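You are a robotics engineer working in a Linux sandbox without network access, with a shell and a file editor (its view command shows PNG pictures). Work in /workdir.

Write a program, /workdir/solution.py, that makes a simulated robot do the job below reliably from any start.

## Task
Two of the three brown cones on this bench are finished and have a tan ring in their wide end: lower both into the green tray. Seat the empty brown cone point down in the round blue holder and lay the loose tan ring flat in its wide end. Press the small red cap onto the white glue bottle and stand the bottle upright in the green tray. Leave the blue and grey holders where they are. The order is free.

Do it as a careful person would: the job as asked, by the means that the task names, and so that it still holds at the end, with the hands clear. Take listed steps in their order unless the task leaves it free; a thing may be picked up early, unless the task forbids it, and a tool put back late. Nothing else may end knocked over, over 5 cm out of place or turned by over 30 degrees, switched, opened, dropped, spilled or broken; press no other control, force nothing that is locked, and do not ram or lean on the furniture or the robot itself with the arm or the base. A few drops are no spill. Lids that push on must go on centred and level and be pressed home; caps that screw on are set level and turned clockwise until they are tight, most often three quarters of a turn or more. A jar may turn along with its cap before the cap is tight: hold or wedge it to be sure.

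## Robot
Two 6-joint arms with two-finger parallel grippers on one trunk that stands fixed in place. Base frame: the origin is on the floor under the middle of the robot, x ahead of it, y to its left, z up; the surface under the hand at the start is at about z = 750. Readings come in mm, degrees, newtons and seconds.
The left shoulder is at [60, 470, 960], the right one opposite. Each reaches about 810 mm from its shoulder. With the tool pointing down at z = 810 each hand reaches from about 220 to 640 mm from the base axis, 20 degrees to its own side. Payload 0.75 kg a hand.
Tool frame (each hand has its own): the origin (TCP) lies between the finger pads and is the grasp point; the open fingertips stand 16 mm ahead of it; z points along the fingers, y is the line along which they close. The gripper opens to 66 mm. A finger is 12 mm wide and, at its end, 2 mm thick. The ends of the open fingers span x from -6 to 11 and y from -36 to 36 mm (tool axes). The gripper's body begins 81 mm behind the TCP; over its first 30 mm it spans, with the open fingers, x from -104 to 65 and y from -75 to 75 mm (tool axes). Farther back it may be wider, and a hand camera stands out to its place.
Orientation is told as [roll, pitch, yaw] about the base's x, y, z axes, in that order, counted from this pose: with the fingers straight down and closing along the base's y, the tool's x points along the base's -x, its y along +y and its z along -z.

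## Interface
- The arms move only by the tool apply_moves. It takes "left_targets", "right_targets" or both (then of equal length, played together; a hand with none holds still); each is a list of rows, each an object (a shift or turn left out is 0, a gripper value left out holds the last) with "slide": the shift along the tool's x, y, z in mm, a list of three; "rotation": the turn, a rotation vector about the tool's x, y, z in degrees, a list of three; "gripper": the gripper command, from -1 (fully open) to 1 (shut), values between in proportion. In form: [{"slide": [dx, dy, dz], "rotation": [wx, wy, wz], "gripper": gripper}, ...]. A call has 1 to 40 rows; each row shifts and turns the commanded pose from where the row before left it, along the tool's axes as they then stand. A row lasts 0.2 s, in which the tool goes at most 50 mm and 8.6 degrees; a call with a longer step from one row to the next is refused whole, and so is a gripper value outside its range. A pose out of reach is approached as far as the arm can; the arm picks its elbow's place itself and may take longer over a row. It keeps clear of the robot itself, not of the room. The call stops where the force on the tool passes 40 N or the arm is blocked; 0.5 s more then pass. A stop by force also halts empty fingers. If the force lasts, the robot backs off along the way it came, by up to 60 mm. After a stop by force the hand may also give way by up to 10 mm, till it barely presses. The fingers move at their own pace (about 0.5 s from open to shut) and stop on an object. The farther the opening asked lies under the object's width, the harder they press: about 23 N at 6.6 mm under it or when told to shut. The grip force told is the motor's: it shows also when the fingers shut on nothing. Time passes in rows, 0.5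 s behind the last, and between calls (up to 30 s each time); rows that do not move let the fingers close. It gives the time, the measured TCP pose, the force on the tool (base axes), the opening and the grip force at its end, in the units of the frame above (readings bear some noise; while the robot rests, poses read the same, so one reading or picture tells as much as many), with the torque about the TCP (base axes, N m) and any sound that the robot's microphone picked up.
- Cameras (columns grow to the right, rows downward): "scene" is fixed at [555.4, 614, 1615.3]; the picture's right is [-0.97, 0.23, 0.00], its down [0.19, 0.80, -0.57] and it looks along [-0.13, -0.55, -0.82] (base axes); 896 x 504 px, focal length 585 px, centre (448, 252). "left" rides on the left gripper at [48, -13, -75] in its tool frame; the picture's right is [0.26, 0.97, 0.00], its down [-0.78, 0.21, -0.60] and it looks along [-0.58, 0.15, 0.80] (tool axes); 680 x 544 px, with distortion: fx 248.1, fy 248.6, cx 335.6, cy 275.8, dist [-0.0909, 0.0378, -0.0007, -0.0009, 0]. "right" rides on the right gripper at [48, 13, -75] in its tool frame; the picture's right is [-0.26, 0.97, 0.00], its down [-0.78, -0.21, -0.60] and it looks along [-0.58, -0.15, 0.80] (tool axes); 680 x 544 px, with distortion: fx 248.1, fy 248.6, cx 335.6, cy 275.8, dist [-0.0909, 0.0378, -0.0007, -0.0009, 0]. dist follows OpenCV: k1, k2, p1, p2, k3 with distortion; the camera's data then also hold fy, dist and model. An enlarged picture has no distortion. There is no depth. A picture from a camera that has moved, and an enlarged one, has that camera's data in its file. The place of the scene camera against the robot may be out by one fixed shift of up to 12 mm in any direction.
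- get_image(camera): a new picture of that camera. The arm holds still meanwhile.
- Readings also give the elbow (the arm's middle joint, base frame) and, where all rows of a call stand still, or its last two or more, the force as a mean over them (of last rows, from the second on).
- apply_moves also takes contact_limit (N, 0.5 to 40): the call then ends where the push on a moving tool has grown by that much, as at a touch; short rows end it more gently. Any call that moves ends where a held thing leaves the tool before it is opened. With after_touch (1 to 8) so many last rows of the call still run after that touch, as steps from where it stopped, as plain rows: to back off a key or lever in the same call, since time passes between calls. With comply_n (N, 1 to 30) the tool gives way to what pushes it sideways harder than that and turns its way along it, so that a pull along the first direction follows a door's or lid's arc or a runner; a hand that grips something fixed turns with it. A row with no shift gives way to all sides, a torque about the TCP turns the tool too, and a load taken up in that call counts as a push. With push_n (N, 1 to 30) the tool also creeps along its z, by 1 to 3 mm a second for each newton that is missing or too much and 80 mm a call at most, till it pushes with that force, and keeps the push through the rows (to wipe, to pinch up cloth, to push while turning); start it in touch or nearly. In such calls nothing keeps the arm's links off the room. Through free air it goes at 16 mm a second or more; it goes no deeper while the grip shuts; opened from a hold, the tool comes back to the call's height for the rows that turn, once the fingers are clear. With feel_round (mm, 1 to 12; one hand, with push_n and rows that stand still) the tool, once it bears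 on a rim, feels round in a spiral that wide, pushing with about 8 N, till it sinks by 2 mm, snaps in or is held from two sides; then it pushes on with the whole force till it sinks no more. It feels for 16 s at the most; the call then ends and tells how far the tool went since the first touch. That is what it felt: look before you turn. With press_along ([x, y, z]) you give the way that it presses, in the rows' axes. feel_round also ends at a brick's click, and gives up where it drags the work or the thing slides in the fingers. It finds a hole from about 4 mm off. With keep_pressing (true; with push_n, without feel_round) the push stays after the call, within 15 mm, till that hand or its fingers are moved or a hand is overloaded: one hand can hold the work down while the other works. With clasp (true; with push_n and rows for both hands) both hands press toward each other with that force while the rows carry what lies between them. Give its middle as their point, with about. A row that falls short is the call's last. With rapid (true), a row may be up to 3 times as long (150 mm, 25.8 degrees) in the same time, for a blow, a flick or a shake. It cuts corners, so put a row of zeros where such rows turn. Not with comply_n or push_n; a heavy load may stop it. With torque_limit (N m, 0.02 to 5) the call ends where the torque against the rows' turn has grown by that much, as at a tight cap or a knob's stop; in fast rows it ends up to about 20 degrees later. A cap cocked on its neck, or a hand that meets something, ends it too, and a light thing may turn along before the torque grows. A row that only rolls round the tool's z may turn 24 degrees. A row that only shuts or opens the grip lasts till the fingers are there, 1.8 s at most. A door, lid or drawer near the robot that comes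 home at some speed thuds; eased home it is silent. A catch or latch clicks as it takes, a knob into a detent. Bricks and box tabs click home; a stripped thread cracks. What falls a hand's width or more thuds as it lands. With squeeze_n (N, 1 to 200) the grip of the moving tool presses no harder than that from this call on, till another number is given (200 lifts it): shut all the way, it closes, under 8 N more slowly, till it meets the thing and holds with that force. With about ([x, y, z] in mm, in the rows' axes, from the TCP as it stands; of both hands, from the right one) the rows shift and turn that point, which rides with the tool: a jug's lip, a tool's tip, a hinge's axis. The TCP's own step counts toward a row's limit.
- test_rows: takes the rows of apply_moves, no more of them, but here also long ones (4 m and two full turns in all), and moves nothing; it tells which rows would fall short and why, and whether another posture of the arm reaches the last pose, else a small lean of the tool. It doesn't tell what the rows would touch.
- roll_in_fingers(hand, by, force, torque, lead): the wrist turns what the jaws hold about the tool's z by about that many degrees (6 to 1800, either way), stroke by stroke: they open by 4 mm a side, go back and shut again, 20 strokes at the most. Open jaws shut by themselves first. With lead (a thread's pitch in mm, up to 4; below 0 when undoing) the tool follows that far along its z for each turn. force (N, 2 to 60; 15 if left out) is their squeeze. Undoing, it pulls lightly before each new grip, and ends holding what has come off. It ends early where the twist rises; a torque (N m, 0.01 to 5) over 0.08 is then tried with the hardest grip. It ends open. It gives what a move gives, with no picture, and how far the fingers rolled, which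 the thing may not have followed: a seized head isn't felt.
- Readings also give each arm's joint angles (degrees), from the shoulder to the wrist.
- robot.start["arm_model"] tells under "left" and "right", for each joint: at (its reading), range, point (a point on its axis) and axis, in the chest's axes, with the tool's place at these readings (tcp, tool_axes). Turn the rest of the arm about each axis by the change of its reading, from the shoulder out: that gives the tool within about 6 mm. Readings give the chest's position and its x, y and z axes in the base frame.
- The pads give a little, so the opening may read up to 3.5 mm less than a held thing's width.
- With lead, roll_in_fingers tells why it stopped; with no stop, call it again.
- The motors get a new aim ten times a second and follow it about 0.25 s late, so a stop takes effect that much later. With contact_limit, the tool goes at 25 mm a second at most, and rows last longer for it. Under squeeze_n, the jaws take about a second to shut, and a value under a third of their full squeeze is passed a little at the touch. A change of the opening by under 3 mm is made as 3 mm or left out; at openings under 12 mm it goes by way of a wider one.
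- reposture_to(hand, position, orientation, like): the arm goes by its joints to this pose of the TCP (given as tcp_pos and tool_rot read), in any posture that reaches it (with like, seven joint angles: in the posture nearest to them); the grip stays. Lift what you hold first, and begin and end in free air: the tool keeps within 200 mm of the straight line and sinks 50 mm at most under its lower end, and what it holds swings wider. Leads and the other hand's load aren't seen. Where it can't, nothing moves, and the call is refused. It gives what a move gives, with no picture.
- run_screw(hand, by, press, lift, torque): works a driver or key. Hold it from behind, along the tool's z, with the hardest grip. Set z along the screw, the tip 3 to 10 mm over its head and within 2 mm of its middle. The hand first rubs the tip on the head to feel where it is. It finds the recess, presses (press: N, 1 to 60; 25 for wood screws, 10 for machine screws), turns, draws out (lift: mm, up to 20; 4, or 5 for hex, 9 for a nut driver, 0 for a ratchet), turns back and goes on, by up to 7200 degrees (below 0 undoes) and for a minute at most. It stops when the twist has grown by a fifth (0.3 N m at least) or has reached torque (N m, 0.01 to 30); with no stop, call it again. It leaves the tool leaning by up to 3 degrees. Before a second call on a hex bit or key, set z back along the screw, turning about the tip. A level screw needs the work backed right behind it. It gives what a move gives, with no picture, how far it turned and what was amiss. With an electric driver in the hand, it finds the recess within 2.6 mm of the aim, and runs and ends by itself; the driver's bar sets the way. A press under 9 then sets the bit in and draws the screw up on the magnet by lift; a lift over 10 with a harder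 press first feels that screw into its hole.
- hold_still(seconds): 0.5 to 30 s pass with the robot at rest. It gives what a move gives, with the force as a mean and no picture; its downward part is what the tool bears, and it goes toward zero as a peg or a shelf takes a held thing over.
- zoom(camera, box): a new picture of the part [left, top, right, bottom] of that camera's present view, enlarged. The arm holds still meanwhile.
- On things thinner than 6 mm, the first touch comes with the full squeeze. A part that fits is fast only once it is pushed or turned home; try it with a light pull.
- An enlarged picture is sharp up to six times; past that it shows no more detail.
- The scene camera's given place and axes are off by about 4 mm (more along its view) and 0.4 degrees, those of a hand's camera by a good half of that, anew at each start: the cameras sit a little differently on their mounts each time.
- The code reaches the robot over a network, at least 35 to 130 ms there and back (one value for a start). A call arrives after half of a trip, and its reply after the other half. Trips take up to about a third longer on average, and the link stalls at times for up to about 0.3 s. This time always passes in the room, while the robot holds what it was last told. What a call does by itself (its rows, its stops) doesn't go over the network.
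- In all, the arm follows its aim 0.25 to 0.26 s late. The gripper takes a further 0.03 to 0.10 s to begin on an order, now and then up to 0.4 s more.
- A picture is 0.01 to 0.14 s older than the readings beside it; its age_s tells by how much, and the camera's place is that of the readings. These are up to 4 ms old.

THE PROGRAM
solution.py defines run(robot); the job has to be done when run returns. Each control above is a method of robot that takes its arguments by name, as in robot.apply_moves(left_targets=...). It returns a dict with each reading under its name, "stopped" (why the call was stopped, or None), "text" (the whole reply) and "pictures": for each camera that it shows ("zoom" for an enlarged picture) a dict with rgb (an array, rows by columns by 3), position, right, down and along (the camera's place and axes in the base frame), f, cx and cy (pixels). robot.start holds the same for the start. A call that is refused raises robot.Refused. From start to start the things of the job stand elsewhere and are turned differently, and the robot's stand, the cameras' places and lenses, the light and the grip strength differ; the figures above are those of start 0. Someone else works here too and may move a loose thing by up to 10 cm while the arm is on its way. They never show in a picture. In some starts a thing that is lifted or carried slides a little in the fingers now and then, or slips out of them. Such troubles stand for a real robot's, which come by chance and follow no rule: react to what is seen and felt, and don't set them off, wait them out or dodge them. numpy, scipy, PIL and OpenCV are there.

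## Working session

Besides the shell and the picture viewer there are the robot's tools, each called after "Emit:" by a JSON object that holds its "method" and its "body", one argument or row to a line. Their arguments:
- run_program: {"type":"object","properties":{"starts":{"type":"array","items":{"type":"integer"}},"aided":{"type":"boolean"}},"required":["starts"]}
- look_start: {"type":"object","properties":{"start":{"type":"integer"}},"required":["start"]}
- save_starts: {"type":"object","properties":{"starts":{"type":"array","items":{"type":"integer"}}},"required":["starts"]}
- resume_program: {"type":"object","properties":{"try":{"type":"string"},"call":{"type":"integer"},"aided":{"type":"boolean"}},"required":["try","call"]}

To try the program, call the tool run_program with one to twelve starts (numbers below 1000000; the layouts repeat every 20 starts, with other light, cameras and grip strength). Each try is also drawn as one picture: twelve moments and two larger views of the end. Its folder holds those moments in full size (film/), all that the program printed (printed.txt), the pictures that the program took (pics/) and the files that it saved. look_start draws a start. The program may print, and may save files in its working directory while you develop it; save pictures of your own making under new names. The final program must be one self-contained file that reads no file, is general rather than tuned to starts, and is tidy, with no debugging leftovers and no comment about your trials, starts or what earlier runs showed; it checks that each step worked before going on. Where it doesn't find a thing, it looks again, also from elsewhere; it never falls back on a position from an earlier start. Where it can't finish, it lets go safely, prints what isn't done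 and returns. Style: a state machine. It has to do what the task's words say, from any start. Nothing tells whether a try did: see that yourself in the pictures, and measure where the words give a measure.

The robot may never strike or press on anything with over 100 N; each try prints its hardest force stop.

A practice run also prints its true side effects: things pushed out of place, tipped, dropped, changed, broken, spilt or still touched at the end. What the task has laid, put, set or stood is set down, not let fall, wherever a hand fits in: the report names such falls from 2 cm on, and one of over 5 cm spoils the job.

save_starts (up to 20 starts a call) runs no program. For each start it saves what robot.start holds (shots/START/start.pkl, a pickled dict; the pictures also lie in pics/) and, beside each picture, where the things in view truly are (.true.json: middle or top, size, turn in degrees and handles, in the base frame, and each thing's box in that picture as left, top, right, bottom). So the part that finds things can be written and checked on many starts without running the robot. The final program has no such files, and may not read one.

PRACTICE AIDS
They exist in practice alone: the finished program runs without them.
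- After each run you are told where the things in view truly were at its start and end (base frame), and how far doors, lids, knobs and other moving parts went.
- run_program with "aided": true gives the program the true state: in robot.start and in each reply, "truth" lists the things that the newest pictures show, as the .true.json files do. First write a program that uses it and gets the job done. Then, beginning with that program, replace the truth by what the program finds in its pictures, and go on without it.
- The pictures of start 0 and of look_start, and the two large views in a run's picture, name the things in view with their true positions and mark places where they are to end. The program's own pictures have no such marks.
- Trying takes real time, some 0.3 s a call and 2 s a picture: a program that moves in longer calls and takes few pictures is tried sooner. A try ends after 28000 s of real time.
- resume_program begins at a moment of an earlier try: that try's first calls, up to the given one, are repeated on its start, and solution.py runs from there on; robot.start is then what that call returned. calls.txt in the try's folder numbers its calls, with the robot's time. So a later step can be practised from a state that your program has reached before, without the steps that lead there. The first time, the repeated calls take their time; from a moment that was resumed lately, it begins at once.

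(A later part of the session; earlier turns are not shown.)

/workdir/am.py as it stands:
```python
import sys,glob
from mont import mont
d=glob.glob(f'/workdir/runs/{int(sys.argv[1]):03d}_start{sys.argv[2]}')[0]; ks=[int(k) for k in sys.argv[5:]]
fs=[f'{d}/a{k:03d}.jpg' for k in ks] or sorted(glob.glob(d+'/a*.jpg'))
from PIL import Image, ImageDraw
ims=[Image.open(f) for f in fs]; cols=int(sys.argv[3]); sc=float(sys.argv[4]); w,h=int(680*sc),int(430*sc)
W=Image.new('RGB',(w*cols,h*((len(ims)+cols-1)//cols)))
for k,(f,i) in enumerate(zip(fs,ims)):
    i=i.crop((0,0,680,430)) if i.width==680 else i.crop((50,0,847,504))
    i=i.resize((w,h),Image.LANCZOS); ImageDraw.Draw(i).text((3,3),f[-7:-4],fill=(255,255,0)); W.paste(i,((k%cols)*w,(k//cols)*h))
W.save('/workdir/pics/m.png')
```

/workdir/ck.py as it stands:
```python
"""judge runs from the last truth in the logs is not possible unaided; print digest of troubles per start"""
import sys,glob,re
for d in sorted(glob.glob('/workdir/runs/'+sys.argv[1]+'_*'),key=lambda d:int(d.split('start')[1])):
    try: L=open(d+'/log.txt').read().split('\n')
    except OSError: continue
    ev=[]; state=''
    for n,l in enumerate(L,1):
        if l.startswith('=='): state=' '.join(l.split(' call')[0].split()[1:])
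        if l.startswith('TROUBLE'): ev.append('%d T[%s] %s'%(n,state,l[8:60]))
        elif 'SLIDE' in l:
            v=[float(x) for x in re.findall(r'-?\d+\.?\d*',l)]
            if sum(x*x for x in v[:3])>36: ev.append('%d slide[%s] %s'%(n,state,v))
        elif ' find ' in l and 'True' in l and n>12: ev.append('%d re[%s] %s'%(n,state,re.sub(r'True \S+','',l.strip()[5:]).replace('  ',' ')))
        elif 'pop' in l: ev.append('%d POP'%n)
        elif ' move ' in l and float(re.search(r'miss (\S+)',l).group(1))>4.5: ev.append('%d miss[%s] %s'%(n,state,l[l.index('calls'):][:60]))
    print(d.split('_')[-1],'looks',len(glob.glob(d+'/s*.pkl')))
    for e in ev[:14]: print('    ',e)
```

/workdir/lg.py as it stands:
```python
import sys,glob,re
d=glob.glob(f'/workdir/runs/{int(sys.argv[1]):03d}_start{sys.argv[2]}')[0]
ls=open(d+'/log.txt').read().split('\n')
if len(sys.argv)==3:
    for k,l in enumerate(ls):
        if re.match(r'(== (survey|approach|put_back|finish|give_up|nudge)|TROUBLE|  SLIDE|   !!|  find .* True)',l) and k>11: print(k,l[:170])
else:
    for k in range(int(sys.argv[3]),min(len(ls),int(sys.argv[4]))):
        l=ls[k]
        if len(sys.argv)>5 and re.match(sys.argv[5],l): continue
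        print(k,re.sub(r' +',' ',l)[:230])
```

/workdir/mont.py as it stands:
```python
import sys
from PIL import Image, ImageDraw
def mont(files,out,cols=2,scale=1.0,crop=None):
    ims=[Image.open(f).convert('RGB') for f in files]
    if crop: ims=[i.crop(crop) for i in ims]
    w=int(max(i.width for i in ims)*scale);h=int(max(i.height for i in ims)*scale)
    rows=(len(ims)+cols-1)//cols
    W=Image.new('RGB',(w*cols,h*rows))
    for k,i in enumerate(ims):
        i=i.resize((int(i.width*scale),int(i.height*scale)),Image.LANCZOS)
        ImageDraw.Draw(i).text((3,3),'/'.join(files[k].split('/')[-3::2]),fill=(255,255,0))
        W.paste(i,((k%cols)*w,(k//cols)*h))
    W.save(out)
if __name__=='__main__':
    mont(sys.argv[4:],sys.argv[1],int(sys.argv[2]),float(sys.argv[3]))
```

Emit:
{"method": "run_program", "body": {
  "starts": [20,21,22,23,24,25,26,27,28,29,38,39],
  "aided": true
}}

```text
start 20: the program ran to its end; ended at 326 s after 162 calls; force stops 0; side effects: none; picture: runs/015_start20/film.png
truly, at the start (base frame, mm): finished cone middle [405.0, 243.0, 804.0], turned -90.0 degrees; green packing tray middle [620.0, 93.0, 775.0], turned -90.0 degrees; finished cone middle [450.0, -97.0, 804.0], turned -90.0 degrees; brown cone middle [636.0, 342.0, 799.0], turned -153.0 degrees; blue cone holder top [405.0, 243.0, 755.0], turned -90.0 degrees; tan ring middle [374.0, 381.0, 758.0], turned -14.0 degrees; glue bottle middle [395.0, -4.0, 804.0], turned 101.0 degrees; green packing tray top [620.0, 93.0, 754.0], turned -90.0 degrees; cone holder middle [450.0, -97.0, 776.0], turned -90.0 degrees; glue bottle cap middle [400.0, -180.0, 767.0], turned -90.0 degrees; cone holder middle [405.0, 243.0, 776.0], turned -90.0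 degrees; marker pen middle [700.0, -157.0, 759.0], turned -90.0 degrees
truly, at the end (base frame, mm): finished cone middle [601.0, 117.0, 772.0], turned 29.0 degrees; green packing tray middle [620.0, 93.0, 775.0], turned -90.0 degrees; finished cone middle [539.0, 129.0, 772.0], turned -171.0 degrees; brown cone middle [406.0, 244.0, 804.0], turned -149.0 degrees; blue cone holder top [406.0, 244.0, 755.0], turned -89.0 degrees; tan ring middle [406.0, 244.0, 845.0], turned -89.0 degrees; glue bottle middle [520.0, 52.0, 808.0], turned 124.0 degrees; green packing tray top [620.0, 93.0, 754.0], turned -90.0 degrees; cone holder middle [406.0, 244.0, 776.0], turned -89.0 degrees; cone holder middle [450.0, -97.0, 776.0], turned -90.0 degrees; glue bottle cap middle [520.0, 52.0, 849.0], turned -92.0 degrees
The job is done.

start 21: the program ran to its end; ended at 484 s after 218 calls; force stops 0; side effects: glue tipped; glue/cap tipped; glue on the floor; picture: runs/015_start21/film.png
truly, at the start (base frame, mm): finished cone middle [355.0, 148.0, 804.0], turned -90.0 degrees; green packing tray middle [570.0, -2.0, 775.0], turned -90.0 degrees; finished cone middle [400.0, -192.0, 804.0], turned -90.0 degrees; brown cone middle [610.0, 248.0, 799.0], turned 163.0 degrees; blue cone holder top [355.0, 148.0, 755.0], turned -90.0 degrees; tan ring middle [399.0, 305.0, 758.0], turned -82.0 degrees; glue bottle middle [335.0, -43.0, 804.0], turned 91.0 degrees; green packing tray top [570.0, -2.0, 754.0], turned -90.0 degrees; cone holder middle [355.0, 148.0, 776.0], turned -90.0 degrees; glue bottle cap middle [350.0, 70.0, 767.0], turned -90.0 degrees; cone holder middle [400.0, -192.0, 776.0], turned -90.0 degrees
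truly, at the end (base frame, mm): finished cone middle [551.0, 22.0, 772.0], turned 28.0 degrees; green packing tray middle [570.0, -2.0, 775.0], turned -90.0 degrees; finished cone middle [509.0, -48.0, 772.0], turned 147.0 degrees; brown cone middle [355.0, 147.0, 804.0], turned 90.0 degrees; blue cone holder top [355.0, 147.0, 755.0], turned -90.0 degrees; tan ring middle [355.0, 147.0, 845.0], turned -90.0 degrees; glue bottle middle [299.0, -181.0, 10.0], turned -26.0 degrees; green packing tray top [570.0, -2.0, 754.0], turned -90.0 degrees; cone holder middle [355.0, 147.0, 776.0], turned -90.0 degrees; cone holder middle [398.0, -193.0, 776.0], turned -90.0 degrees; glue bottle cap middle [396.0, 40.0, 756.0], turned -40.0 degrees
truly, parts that move: drill quill slides from 0 (shut) to 46 (open) mm: -0 at the start, -0 to -0 on the way, -0 at the end; drill chuck turns from 0 (shut) to 360 (open) degrees: 0 at the start, 0 to 0 on the way, 0 at the end
Not done: the cap is not pressed onto the bottle; the bottle does not stand in the tray

start 22: the program ran to its end; ended at 327 s after 172 calls; force stops 0; side effects: none; picture: runs/015_start22/film.png
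truly, at the start (base frame, mm): finished cone middle [375.0, 50.0, 804.0], turned -90.0 degrees; green packing tray middle [590.0, -100.0, 775.0], turned -90.0 degrees; finished cone middle [420.0, -290.0, 804.0], turned -90.0 degrees; brown cone middle [661.0, 100.0, 799.0], turned -93.0 degrees; blue cone holder top [375.0, 50.0, 755.0], turned -90.0 degrees; tan ring middle [419.0, 186.0, 758.0], turned -63.0 degrees; glue bottle middle [406.0, -74.0, 804.0], turned -22.0 degrees; green packing tray top [590.0, -100.0, 754.0], turned -90.0 degrees; glue bottle cap middle [400.0, -180.0, 767.0], turned -90.0 degrees; cone holder middle [420.0, -290.0, 776.0], turned -90.0 degrees; cone holder middle [375.0, 50.0, 776.0], turned -90.0 degrees
truly, at the end (base frame, mm): finished cone middle [584.0, -69.0, 772.0], turned 30.0 degrees; green packing tray middle [590.0, -100.0, 775.0], turned -90.0 degrees; finished cone middle [525.0, -147.0, 772.0], turned 49.0 degrees; brown cone middle [375.0, 51.0, 804.0], turned -150.0 degrees; blue cone holder top [375.0, 51.0, 755.0], turned -90.0 degrees; tan ring middle [375.0, 50.0, 845.0], turned -30.0 degrees; glue bottle middle [489.0, -20.0, 808.0], turned -2.0 degrees; green packing tray top [590.0, -100.0, 754.0], turned -90.0 degrees; cone holder middle [420.0, -289.0, 776.0], turned -90.0 degrees; cone holder middle [375.0, 51.0, 776.0], turned -90.0 degrees; glue bottle cap middle [489.0, -20.0, 849.0], turned -32.0 degrees
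The job is done.

start 23: the program ran to its end; ended at 381 s after 193 calls; force stops 0; side effects: none; picture: runs/015_start23/film.png
truly, at the start (base frame, mm): finished cone middle [405.0, 16.0, 804.0], turned -90.0 degrees; green packing tray middle [620.0, -134.0, 775.0], turned -90.0 degrees; finished cone middle [450.0, -324.0, 804.0], turned -90.0 degrees; brown cone middle [497.0, 139.0, 799.0], turned -68.0 degrees; blue cone holder top [405.0, 16.0, 755.0], turned -90.0 degrees; tan ring middle [384.0, 232.0, 758.0], turned 37.0 degrees; glue bottle middle [400.0, -219.0, 804.0], turned -179.0 degrees; green packing tray top [620.0, -134.0, 754.0], turned -90.0 degrees; cone holder middle [405.0, 16.0, 776.0], turned -90.0 degrees; glue bottle cap middle [400.0, -80.0, 767.0], turned -90.0 degrees; cone holder middle [450.0, -324.0, 776.0], turned -90.0 degrees
truly, at the end (base frame, mm): finished cone middle [597.0, -100.0, 772.0], turned 45.0 degrees; green packing tray middle [620.0, -134.0, 775.0], turned -90.0 degrees; finished cone middle [599.0, -180.0, 772.0], turned -180.0 degrees; brown cone middle [406.0, 15.0, 804.0], turned -90.0 degrees; blue cone holder top [406.0, 15.0, 755.0], turned -90.0 degrees; tan ring middle [406.0, 15.0, 845.0], turned -150.0 degrees; glue bottle middle [519.0, -154.0, 808.0], turned -80.0 degrees; green packing tray top [620.0, -134.0, 754.0], turned -90.0 degrees; glue bottle cap middle [519.0, -154.0, 849.0], turned -11.0 degrees; cone holder middle [449.0, -323.0, 776.0], turned -91.0 degrees; cone holder middle [406.0, 15.0, 776.0], turned -90.0 degrees
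The job is done.

start 24: the program ran to its end; ended at 374 s after 193 calls; force stops 0; side effects: none; picture: runs/015_start24/film.png
truly, at the start (base frame, mm): finished cone middle [405.0, -87.0, 804.0], turned -90.0 degrees; green packing tray middle [649.0, -215.0, 775.0], turned 178.0 degrees; finished cone middle [450.0, -427.0, 804.0], turned -90.0 degrees; brown cone middle [568.0, 49.0, 799.0], turned -82.0 degrees; blue cone holder top [405.0, -87.0, 755.0], turned -90.0 degrees; tan ring middle [421.0, 118.0, 758.0], turned -143.0 degrees; glue bottle middle [400.0, -315.0, 804.0], turned -90.0 degrees; green packing tray top [649.0, -215.0, 754.0], turned 178.0 degrees; cone holder middle [405.0, -87.0, 776.0], turned -90.0 degrees; glue bottle cap middle [400.0, -180.0, 767.0], turned -90.0 degrees; cone holder middle [450.0, -427.0, 776.0], turned -90.0 degrees
truly, at the end (base frame, mm): finished cone middle [662.0, -205.0, 772.0], turned 57.0 degrees; green packing tray middle [649.0, -215.0, 775.0], turned 178.0 degrees; finished cone middle [614.0, -303.0, 772.0], turned 20.0 degrees; brown cone middle [408.0, -90.0, 804.0], turned -90.0 degrees; blue cone holder top [408.0, -90.0, 755.0], turned -90.0 degrees; tan ring middle [407.0, -89.0, 846.0], turned 150.0 degrees; glue bottle middle [570.0, -133.0, 808.0], turned 60.0 degrees; green packing tray top [649.0, -215.0, 754.0], turned 178.0 degrees; cone holder middle [408.0, -90.0, 776.0], turned -90.0 degrees; cone holder middle [449.0, -426.0, 776.0], turned -90.0 degrees; glue bottle cap middle [570.0, -133.0, 849.0], turned 46.0 degrees
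The job is done.

start 25: the program ran to its end; ended at 384 s after 205 calls; force stops 0; side effects: none; picture: runs/015_start25/film.png
truly, at the start (base frame, mm): finished cone middle [405.0, 17.0, 804.0], turned -90.0 degrees; green packing tray middle [629.0, -96.0, 775.0], turned 91.0 degrees; finished cone middle [450.0, -323.0, 804.0], turned -90.0 degrees; brown cone middle [634.0, 114.0, 799.0], turned -46.0 degrees; blue cone holder top [405.0, 17.0, 755.0], turned -90.0 degrees; tan ring middle [444.0, 261.0, 758.0], turned 122.0 degrees; glue bottle middle [422.0, -131.0, 804.0], turned 122.0 degrees; green packing tray top [629.0, -96.0, 754.0], turned 91.0 degrees; cone holder middle [405.0, 17.0, 776.0], turned -90.0 degrees; glue bottle cap middle [400.0, -180.0, 767.0], turned -90.0 degrees; cone holder middle [450.0, -323.0, 776.0], turned -90.0 degrees
truly, at the end (base frame, mm): finished cone middle [603.0, -61.0, 772.0], turned 47.0 degrees; green packing tray middle [629.0, -96.0, 775.0], turned 91.0 degrees; finished cone middle [611.0, -141.0, 772.0], turned -179.0 degrees; brown cone middle [405.0, 16.0, 804.0], turned -90.0 degrees; blue cone holder top [405.0, 15.0, 755.0], turned -90.0 degrees; tan ring middle [406.0, 15.0, 845.0], turned -30.0 degrees; glue bottle middle [526.0, -119.0, 808.0], turned 147.0 degrees; green packing tray top [629.0, -96.0, 754.0], turned 91.0 degrees; cone holder middle [450.0, -323.0, 776.0], turned -90.0 degrees; glue bottle cap middle [526.0, -119.0, 849.0], turned -109.0 degrees; cone holder middle [405.0, 15.0, 776.0], turned -90.0 degrees
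approach: the cap has moved
The job is done.

start 26: the program ran to its end; ended at 342 s after 176 calls; force stops 0; side effects: none; picture: runs/015_start26/film.png
truly, at the start (base frame, mm): finished cone middle [405.0, 82.0, 804.0], turned -90.0 degrees; green packing tray middle [620.0, -53.0, 775.0], turned 93.0 degrees; finished cone middle [450.0, -258.0, 804.0], turned -90.0 degrees; brown cone middle [623.0, 177.0, 799.0], turned -112.0 degrees; blue cone holder top [405.0, 82.0, 755.0], turned -90.0 degrees; tan ring middle [422.0, 302.0, 758.0], turned 133.0 degrees; glue bottle middle [384.0, -118.0, 804.0], turned -94.0 degrees; green packing tray top [620.0, -53.0, 754.0], turned 93.0 degrees; cone holder middle [405.0, 82.0, 776.0], turned -90.0 degrees; glue bottle cap middle [400.0, -180.0, 767.0], turned -90.0 degrees; cone holder middle [450.0, -258.0, 776.0], turned -90.0 degrees
truly, at the end (base frame, mm): finished cone middle [616.0, -13.0, 772.0], turned -156.0 degrees; green packing tray middle [620.0, -53.0, 775.0], turned 93.0 degrees; finished cone middle [557.0, -94.0, 772.0], turned 73.0 degrees; brown cone middle [405.0, 82.0, 804.0], turned -150.0 degrees; blue cone holder top [405.0, 82.0, 755.0], turned -90.0 degrees; tan ring middle [405.0, 81.0, 845.0], turned 150.0 degrees; glue bottle middle [519.0, 3.0, 808.0], turned -124.0 degrees; green packing tray top [620.0, -53.0, 754.0], turned 93.0 degrees; cone holder middle [405.0, 82.0, 776.0], turned -90.0 degrees; cone holder middle [449.0, -257.0, 776.0], turned -90.0 degrees; glue bottle cap middle [519.0, 3.0, 849.0], turned -133.0 degrees
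The job is done.

start 27: the program ran to its end; ended at 303 s after 167 calls; force stops 0; side effects: none; picture: runs/015_start27/film.png
truly, at the start (base frame, mm): finished cone middle [405.0, 23.0, 804.0], turned -90.0 degrees; green packing tray middle [620.0, -127.0, 775.0], turned -90.0 degrees; finished cone middle [450.0, -317.0, 804.0], turned -90.0 degrees; brown cone middle [598.0, 111.0, 799.0], turned 97.0 degrees; blue cone holder top [405.0, 23.0, 755.0], turned -90.0 degrees; tan ring middle [481.0, 235.0, 758.0], turned -14.0 degrees; glue bottle middle [424.0, -154.0, 804.0], turned -108.0 degrees; green packing tray top [620.0, -127.0, 754.0], turned -90.0 degrees; cone holder middle [405.0, 23.0, 776.0], turned -90.0 degrees; glue bottle cap middle [400.0, -80.0, 767.0], turned -90.0 degrees; cone holder middle [450.0, -317.0, 776.0], turned -90.0 degrees
truly, at the end (base frame, mm): finished cone middle [596.0, -92.0, 772.0], turned 45.0 degrees; green packing tray middle [620.0, -127.0, 775.0], turned -90.0 degrees; finished cone middle [600.0, -172.0, 772.0], turned -180.0 degrees; brown cone middle [404.0, 23.0, 804.0], turned 30.0 degrees; blue cone holder top [404.0, 23.0, 755.0], turned -90.0 degrees; tan ring middle [404.0, 23.0, 845.0], turned -30.0 degrees; glue bottle middle [519.0, -147.0, 808.0], turned -70.0 degrees; green packing tray top [620.0, -127.0, 754.0], turned -90.0 degrees; cone holder middle [450.0, -318.0, 776.0], turned -90.0 degrees; glue bottle cap middle [519.0, -147.0, 849.0], turned 20.0 degrees; cone holder middle [404.0, 23.0, 776.0], turned -90.0 degrees
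The job is done.

start 28: the program ran to its end; ended at 347 s after 184 calls; force stops 0; side effects: none; picture: runs/015_start28/film.png
truly, at the start (base frame, mm): finished cone middle [405.0, 85.0, 804.0], turned -90.0 degrees; green packing tray middle [620.0, -65.0, 775.0], turned -90.0 degrees; finished cone middle [450.0, -255.0, 804.0], turned -90.0 degrees; brown cone middle [620.0, 152.0, 799.0], turned 131.0 degrees; blue cone holder top [405.0, 85.0, 755.0], turned -90.0 degrees; tan ring middle [496.0, 321.0, 758.0], turned 116.0 degrees; glue bottle middle [392.0, -78.0, 804.0], turned -3.0 degrees; green packing tray top [620.0, -65.0, 754.0], turned -90.0 degrees; cone holder middle [450.0, -255.0, 776.0], turned -90.0 degrees; glue bottle cap middle [400.0, 20.0, 767.0], turned -90.0 degrees; cone holder middle [405.0, 85.0, 776.0], turned -90.0 degrees; marker pen middle [700.0, -315.0, 759.0], turned -90.0 degrees
truly, at the end (base frame, mm): finished cone middle [556.0, -1.0, 772.0], turned 75.0 degrees; green packing tray middle [620.0, -65.0, 775.0], turned -90.0 degrees; finished cone middle [594.0, -89.0, 772.0], turned -164.0 degrees; brown cone middle [405.0, 85.0, 804.0], turned 90.0 degrees; blue cone holder top [405.0, 85.0, 755.0], turned -90.0 degrees; tan ring middle [405.0, 84.0, 845.0], turned 90.0 degrees; glue bottle middle [520.0, -143.0, 808.0], turned -21.0 degrees; green packing tray top [620.0, -65.0, 754.0], turned -90.0 degrees; cone holder middle [449.0, -255.0, 776.0], turned -90.0 degrees; cone holder middle [405.0, 85.0, 776.0], turned -90.0 degrees; glue bottle cap middle [520.0, -143.0, 849.0], turned -148.0 degrees
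truly, parts that move: drill chuck turns from 0 (shut) to 360 (open) degrees: 0 at the start, 0 to 0 on the way, 0 at the end
The job is done.

start 29: the program ran to its end; ended at 351 s after 186 calls; force stops 0; side effects: none; picture: runs/015_start29/film.png
truly, at the start (base frame, mm): finished cone middle [405.0, 58.0, 804.0], turned -90.0 degrees; green packing tray middle [620.0, -92.0, 775.0], turned -90.0 degrees; finished cone middle [450.0, -282.0, 804.0], turned -90.0 degrees; brown cone middle [634.0, 95.0, 799.0], turned 172.0 degrees; blue cone holder top [405.0, 58.0, 755.0], turned -90.0 degrees; tan ring middle [515.0, 237.0, 758.0], turned 153.0 degrees; glue bottle middle [377.0, -29.0, 804.0], turned 74.0 degrees; green packing tray top [620.0, -92.0, 754.0], turned -90.0 degrees; glue bottle cap middle [400.0, -130.0, 767.0], turned -90.0 degrees; cone holder middle [450.0, -282.0, 776.0], turned -90.0 degrees; cone holder middle [405.0, 58.0, 776.0], turned -90.0 degrees
truly, at the end (base frame, mm): finished cone middle [548.0, -165.0, 772.0], turned -103.0 degrees; green packing tray middle [620.0, -92.0, 775.0], turned -90.0 degrees; finished cone middle [599.0, -113.0, 772.0], turned -163.0 degrees; brown cone middle [405.0, 56.0, 804.0], turned 150.0 degrees; blue cone holder top [405.0, 56.0, 755.0], turned -90.0 degrees; tan ring middle [405.0, 56.0, 845.0], turned 150.0 degrees; glue bottle middle [518.0, -32.0, 808.0], turned 99.0 degrees; green packing tray top [620.0, -92.0, 754.0], turned -90.0 degrees; cone holder middle [450.0, -282.0, 776.0], turned -90.0 degrees; cone holder middle [405.0, 56.0, 776.0], turned -90.0 degrees; glue bottle cap middle [518.0, -32.0, 849.0], turned -57.0 degrees
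approach: the grey holder has moved
The job is done.

start 38: the program ran to its end; ended at 344 s after 181 calls; force stops 0; side effects: none; picture: runs/015_start38/film.png
truly, at the start (base frame, mm): finished cone middle [374.0, 50.0, 804.0], turned -90.0 degrees; green packing tray middle [589.0, -100.0, 775.0], turned -90.0 degrees; finished cone middle [419.0, -290.0, 804.0], turned -90.0 degrees; brown cone middle [525.0, 157.0, 799.0], turned -128.0 degrees; blue cone holder top [374.0, 50.0, 755.0], turned -90.0 degrees; tan ring middle [416.0, 296.0, 758.0], turned 102.0 degrees; glue bottle middle [378.0, -125.0, 804.0], turned 121.0 degrees; green packing tray top [589.0, -100.0, 754.0], turned -90.0 degrees; cone holder middle [374.0, 50.0, 776.0], turned -90.0 degrees; glue bottle cap middle [400.0, -180.0, 767.0], turned -90.0 degrees; cone holder middle [419.0, -290.0, 776.0], turned -90.0 degrees
truly, at the end (base frame, mm): finished cone middle [569.0, -65.0, 772.0], turned 46.0 degrees; green packing tray middle [589.0, -100.0, 775.0], turned -90.0 degrees; finished cone middle [526.0, -167.0, 772.0], turned 69.0 degrees; brown cone middle [374.0, 50.0, 804.0], turned 149.0 degrees; blue cone holder top [374.0, 50.0, 755.0], turned -91.0 degrees; tan ring middle [374.0, 50.0, 845.0], turned 89.0 degrees; glue bottle middle [631.0, -159.0, 808.0], turned 138.0 degrees; green packing tray top [589.0, -100.0, 754.0], turned -90.0 degrees; cone holder middle [419.0, -290.0, 776.0], turned -90.0 degrees; cone holder middle [374.0, 50.0, 776.0], turned -91.0 degrees
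The job is done.

start 39: the program ran to its end; ended at 335 s after 177 calls; force stops 0; side effects: none; picture: runs/015_start39/film.png
truly, at the start (base frame, mm): finished cone middle [405.0, 65.0, 804.0], turned -90.0 degrees; green packing tray middle [620.0, -85.0, 775.0], turned -90.0 degrees; finished cone middle [450.0, -275.0, 804.0], turned -90.0 degrees; brown cone middle [674.0, 119.0, 799.0], turned -122.0 degrees; blue cone holder top [405.0, 65.0, 755.0], turned -90.0 degrees; tan ring middle [509.0, 225.0, 758.0], turned -170.0 degrees; glue bottle middle [380.0, -59.0, 804.0], turned -46.0 degrees; green packing tray top [620.0, -85.0, 754.0], turned -90.0 degrees; cone holder middle [405.0, 65.0, 776.0], turned -90.0 degrees; glue bottle cap middle [400.0, -130.0, 767.0], turned -90.0 degrees; cone holder middle [450.0, -275.0, 776.0], turned -90.0 degrees
truly, at the end (base frame, mm): finished cone middle [700.0, -81.0, 772.0], turned 129.0 degrees; green packing tray middle [620.0, -85.0, 775.0], turned -90.0 degrees; finished cone middle [595.0, -111.0, 772.0], turned -164.0 degrees; brown cone middle [404.0, 72.0, 804.0], turned -149.0 degrees; blue cone holder top [404.0, 72.0, 755.0], turned -89.0 degrees; tan ring middle [404.0, 71.0, 845.0], turned -149.0 degrees; glue bottle middle [519.0, -23.0, 808.0], turned -83.0 degrees; green packing tray top [620.0, -85.0, 754.0], turned -90.0 degrees; cone holder middle [404.0, 72.0, 776.0], turned -89.0 degrees; cone holder middle [450.0, -275.0, 776.0], turned -90.0 degrees; glue bottle cap middle [519.0, -23.0, 849.0], turned -134.0 degrees
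approach: the ring has moved
The job is done.
```

```bash
cd /workdir; python ck.py 015 | cut -c1-170; python lg.py 015 21 | cut -c1-150 | head -20
```

```text
start20 looks 48
start21 looks 83
     137 re[survey cap] cap 0.90 [395.7 39.7 755.7] e[0 0 0] t92/92
     138 re[survey cap] bottle 0.47 [ 650.7 -247.2 804.1] e[352 -66 794] t0/91
     148 re[survey cap] bottle 0.51 [ 653.9 -248.3 804. ] e[355 -67 794] t0/91
     154 re[survey cap] bottle 0.52 [ 653.8 -247.4 804. ] e[355 -66 794] t0/91
     179 re[survey cap] bottle 0.51 [ 659.5 -275.2 761. ] e[360 -94 751] t89/91
     271 re[survey ring] bottle 0.46 [ 649.5 -247.8 804. ] e[350 -67 794] t0/91
     281 re[survey ring] bottle 0.50 [ 653.2 -247.7 804. ] e[354 -67 794] t0/91
     310 re[survey ring] bottle 0.58 [ 658.4 -273.8 761. ]
start22 looks 50
     55 miss[lower first cone] calls 35..35 miss 4.9 [ 0.9 -1.2  4.7 -0.1 -0.3  0. ] F [-13
start23 looks 51
start24 looks 59
     20 re[survey None] cap 0.88 [ 396.3 -186.3 766.3] e[-4 -6 -1] t0/0
     51 miss[lower first cone] calls 29..29 miss 6.0 [-0.7 -0.6 -5.7 -0.2  0.5  0. ] F [ 7.
     259 miss[check ring] calls 185..185 miss 4.7 [ 0.6  1.2 -4.4 -0.   0.1  0.3] F [ 
start25 looks 53
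     100 re[approach cap] cap 0.90 [ 401.6 -177.4 766.3] e[ 2 3 -1] t0/0
     103 T[approach cap] the cap has moved
start26 looks 52
     36 re[survey None] bottle 0.74 [ 384.7 -123.5 804. ] e[ 1 -6 0] t0/0
start27 looks 48
start28 looks 54
     25 re[survey None] cap 0.90 [412.5 15.7 766.3] e[13 -4 -1] t0/0
     138 re[check cap] bottle 0.74 [396.5 -96.5 804. ] e[12 -3 0] t0/0
start29 looks 52
     22 re[survey None] bottle 0.82 [375.3 -29.5 804. ] e[-2 -1 0] t0/0
     108 re[approach bottle] grey holder 0.54 [ 451.7 -286.5 775. ] e[ 2 -5 -1] t0/0
     111 T[approach bottle] the grey holder has moved
start38 looks 50
start39 looks 54
     63 re[check first cone] first cone 0.78 [704.5 -83.1 771.5] e[ 4 -2 -1] t71/71
     192 slide[lower empty cone] [-0.7, -0.4, 10.0, -0.4, 0.8, -2.9]
     213 re[approach ring] ring 0.84 [447.6 209.7 757.6] e[ 4 -3 0] t0/0
     216 T[approach ring] the ring has moved
26 == approach first cone call 10 t 24.9 real 36
59 == approach second cone call 35 t 74.7 real 108
93 == approach cap call 62 t 136.9 real 190
118    !! 82 apply_moves None heard: thud thud
133 == survey cap call 91 t 185.3 real 271
136   find cap True 4.2s 0.90 [395.7  39.7 755.7]  e[0 0 0] t92/92
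137   find bottle True 4.6s 0.47 [ 650.7 -247.2  804.1]  e[352 -66 794] t0/91
147   find bottle True 2.8s 0.51 [ 653.9 -248.3  804. ]  e[355 -67 794] t0/91
153   find bottle True 2.5s 0.52 [ 653.8 -247.4  804. ]  e[355 -66 794] t0/91
178   find bottle True 2.6s 0.51 [ 659.5 -275.2  761. ]  e[360 -94 751] t89/91
196 == approach empty cone call 125 t 291.7 real 452
230 == approach ring call 152 t 338.1 real 506
269 == survey ring call 184 t 397.5 real 575
270   find bottle True 1.0s 0.46 [ 649.5 -247.8  804. ]  e[350 -67 794] t0/91
280   find bottle True 2.0s 0.50 [ 653.2 -247.7  804. ]  e[354 -67 794] t0/91
309   find bottle True 0.7s 0.58 [ 658.4 -273.8  761. ] 
329 == finish ring call 217 t 480.1 real 713
```

```bash
cd /workdir && python lg.py 015 21 106 133 | cut -c1-220; python am.py 015 21 3 0.8 21 22 23 24 25 26
```

```text
106 == carry cap call 72 t 157.6 real 215
107  look 21 right 0.2s blue 0.4 1.00 | cap 0.7 0.95 e[ 0 -2 -1] t1/0 | bott 0.0 0.00 e[ 0 -1 0] t0/0 
108  errors [-0.5 -0.3 -0.1 2. -0.9 2.1 -2.6 -2.9 -1.1] in tool [ 6.4 -0.1 13.8] axis [-34. -3. -94.] doubt 3.2
109  way cap right 0.0 [58. 22. 90. -4. 49. -2.]
110 == lower cap call 74 t 162.4 real 225
111  look 22 right 0.3s tray 0.4 0.96 | blue 0.3 1.00 | grey 0.3 0.83 | cap 0.7 0.92 e[-1 -2 1] t0/1 | bott 1.0 0.54 e[ 0 -1 0] t0/0 | empt 0.1 0.17 | seco 1.0 0.75 | firs 0.2 0.92 
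112  errors [-0.5 -0.3 -0.1 2. -0.9 2.2 -2.8 -2.9 -1.3] in tool [ 6.8 -0.1 13.1] axis [-33. -2. -94.] doubt 2.4
113  move [335.9 -42. 914.6] calls 76..76 miss 2.0 [ 0.2 -1.3 -1.4 -0.1 0.2 -0.2] F [-0.5 -1.8 -2.5]
114  move [335.9 -42. 897.6] calls 77..79 miss 0.9 [-0.8 -0.1 0.1 0. 0.1 0. ] F [1.8 2.1 0.2]
115  look 23 right 0.3s tray 0.3 0.98 | grey 0.3 0.74 | cap 0.7 0.90 e[-1 -2 0] t0/1 | bott 1.0 0.54 e[ 0 -1 0] t0/0 | seco 0.8 0.68 
116  errors [-0.5 -0.3 -0.1 2. -0.9 2.2 -2.8 -2.9 -1.4] in tool [ 6.9 -0. 12.9] axis [-33. -2. -94.] doubt 2.5
117 == press cap call 80 t 169.6 real 239
118  !! 82 apply_moves None heard: thud thud
119  move [336.1 -41.8 863.5] calls 81..83 miss 0.4 [-0.4 0. -0.1 0.1 0. 0. ] F [4.5 9.1 0.3]
120  press 84 [-1.3 -1.4 3.2 -0.5 0.3 0.1] cmd [-0.1 -0.6 0. 0. -0.3 0.1] F [-4.2 -4.1 1.7] 12.8
121  press 85 [-2.2 -2.9 -1.8 -0.9 0.6 0.1] cmd [-0.1 -0.2 0.1 -0.1 -0.3 0.2] F [1.5 3.7 6.9] 12.8
122  press 86 [ -3.4 -5.6 -15.4 -1.5 0.9 -0.2] cmd [-0.1 -0.2 0. 0.1 -0.3 -0.2] F [1. 2.7 6.8] 12.8
123  press 87 [ -3.1 -3.9 -15.4 -1.1 0.9 -0.1] cmd [-0.1 -1.6 -0.7 -0.2 -0.4 0.1] F [-3.5 -4.3 -3.5] 12.8
124 == release cap call 87 t 181.5 real 257
125  grip 36 -> 35.6 0.1
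126 == check cap call 88 t 182.7 real 259
127  move [322.7 -60.3 902. ] calls 89..89 miss 2.5 [-1.1 -0.9 -2. -0.2 0.1 0.1] F [ 1.1 3.1 -1.4]
128  find bottle False 1.1s
129  look 24 right 1.5s tray 0.6 0.96 | grey 0.5 0.82 | cap 1.0 0.10 e[-61 -84 89] t0/92 | bott 0.7 0.06 e[ 36 137 794] t0/91 | empt 1.0 0.60 | seco 0.5 0.59 | firs 0.3 0.55 
130  errors [-0.4 -0.3 -0.1 2. -0.9 2.2 -2.8 -2.9 -1.3] in tool [-3.9 -0.9 59.1] axis [-30. -2. -95.] doubt 2.1
131  find bottle False 2.4s
132  look 25 scene 2.6s tray 0.5 0.95 | blue 1.0 1.00 | grey 0.3 0.99 | ring 1.0 0.81 | cap 0.7 0.01 e[-61 -84 89] t0/92 | bott 0.7 0.09 e[ 36 137 794] t0/91 | empt 0.1 1.00 | seco 0.8 0.99 | firs 1.0 0.97 
```

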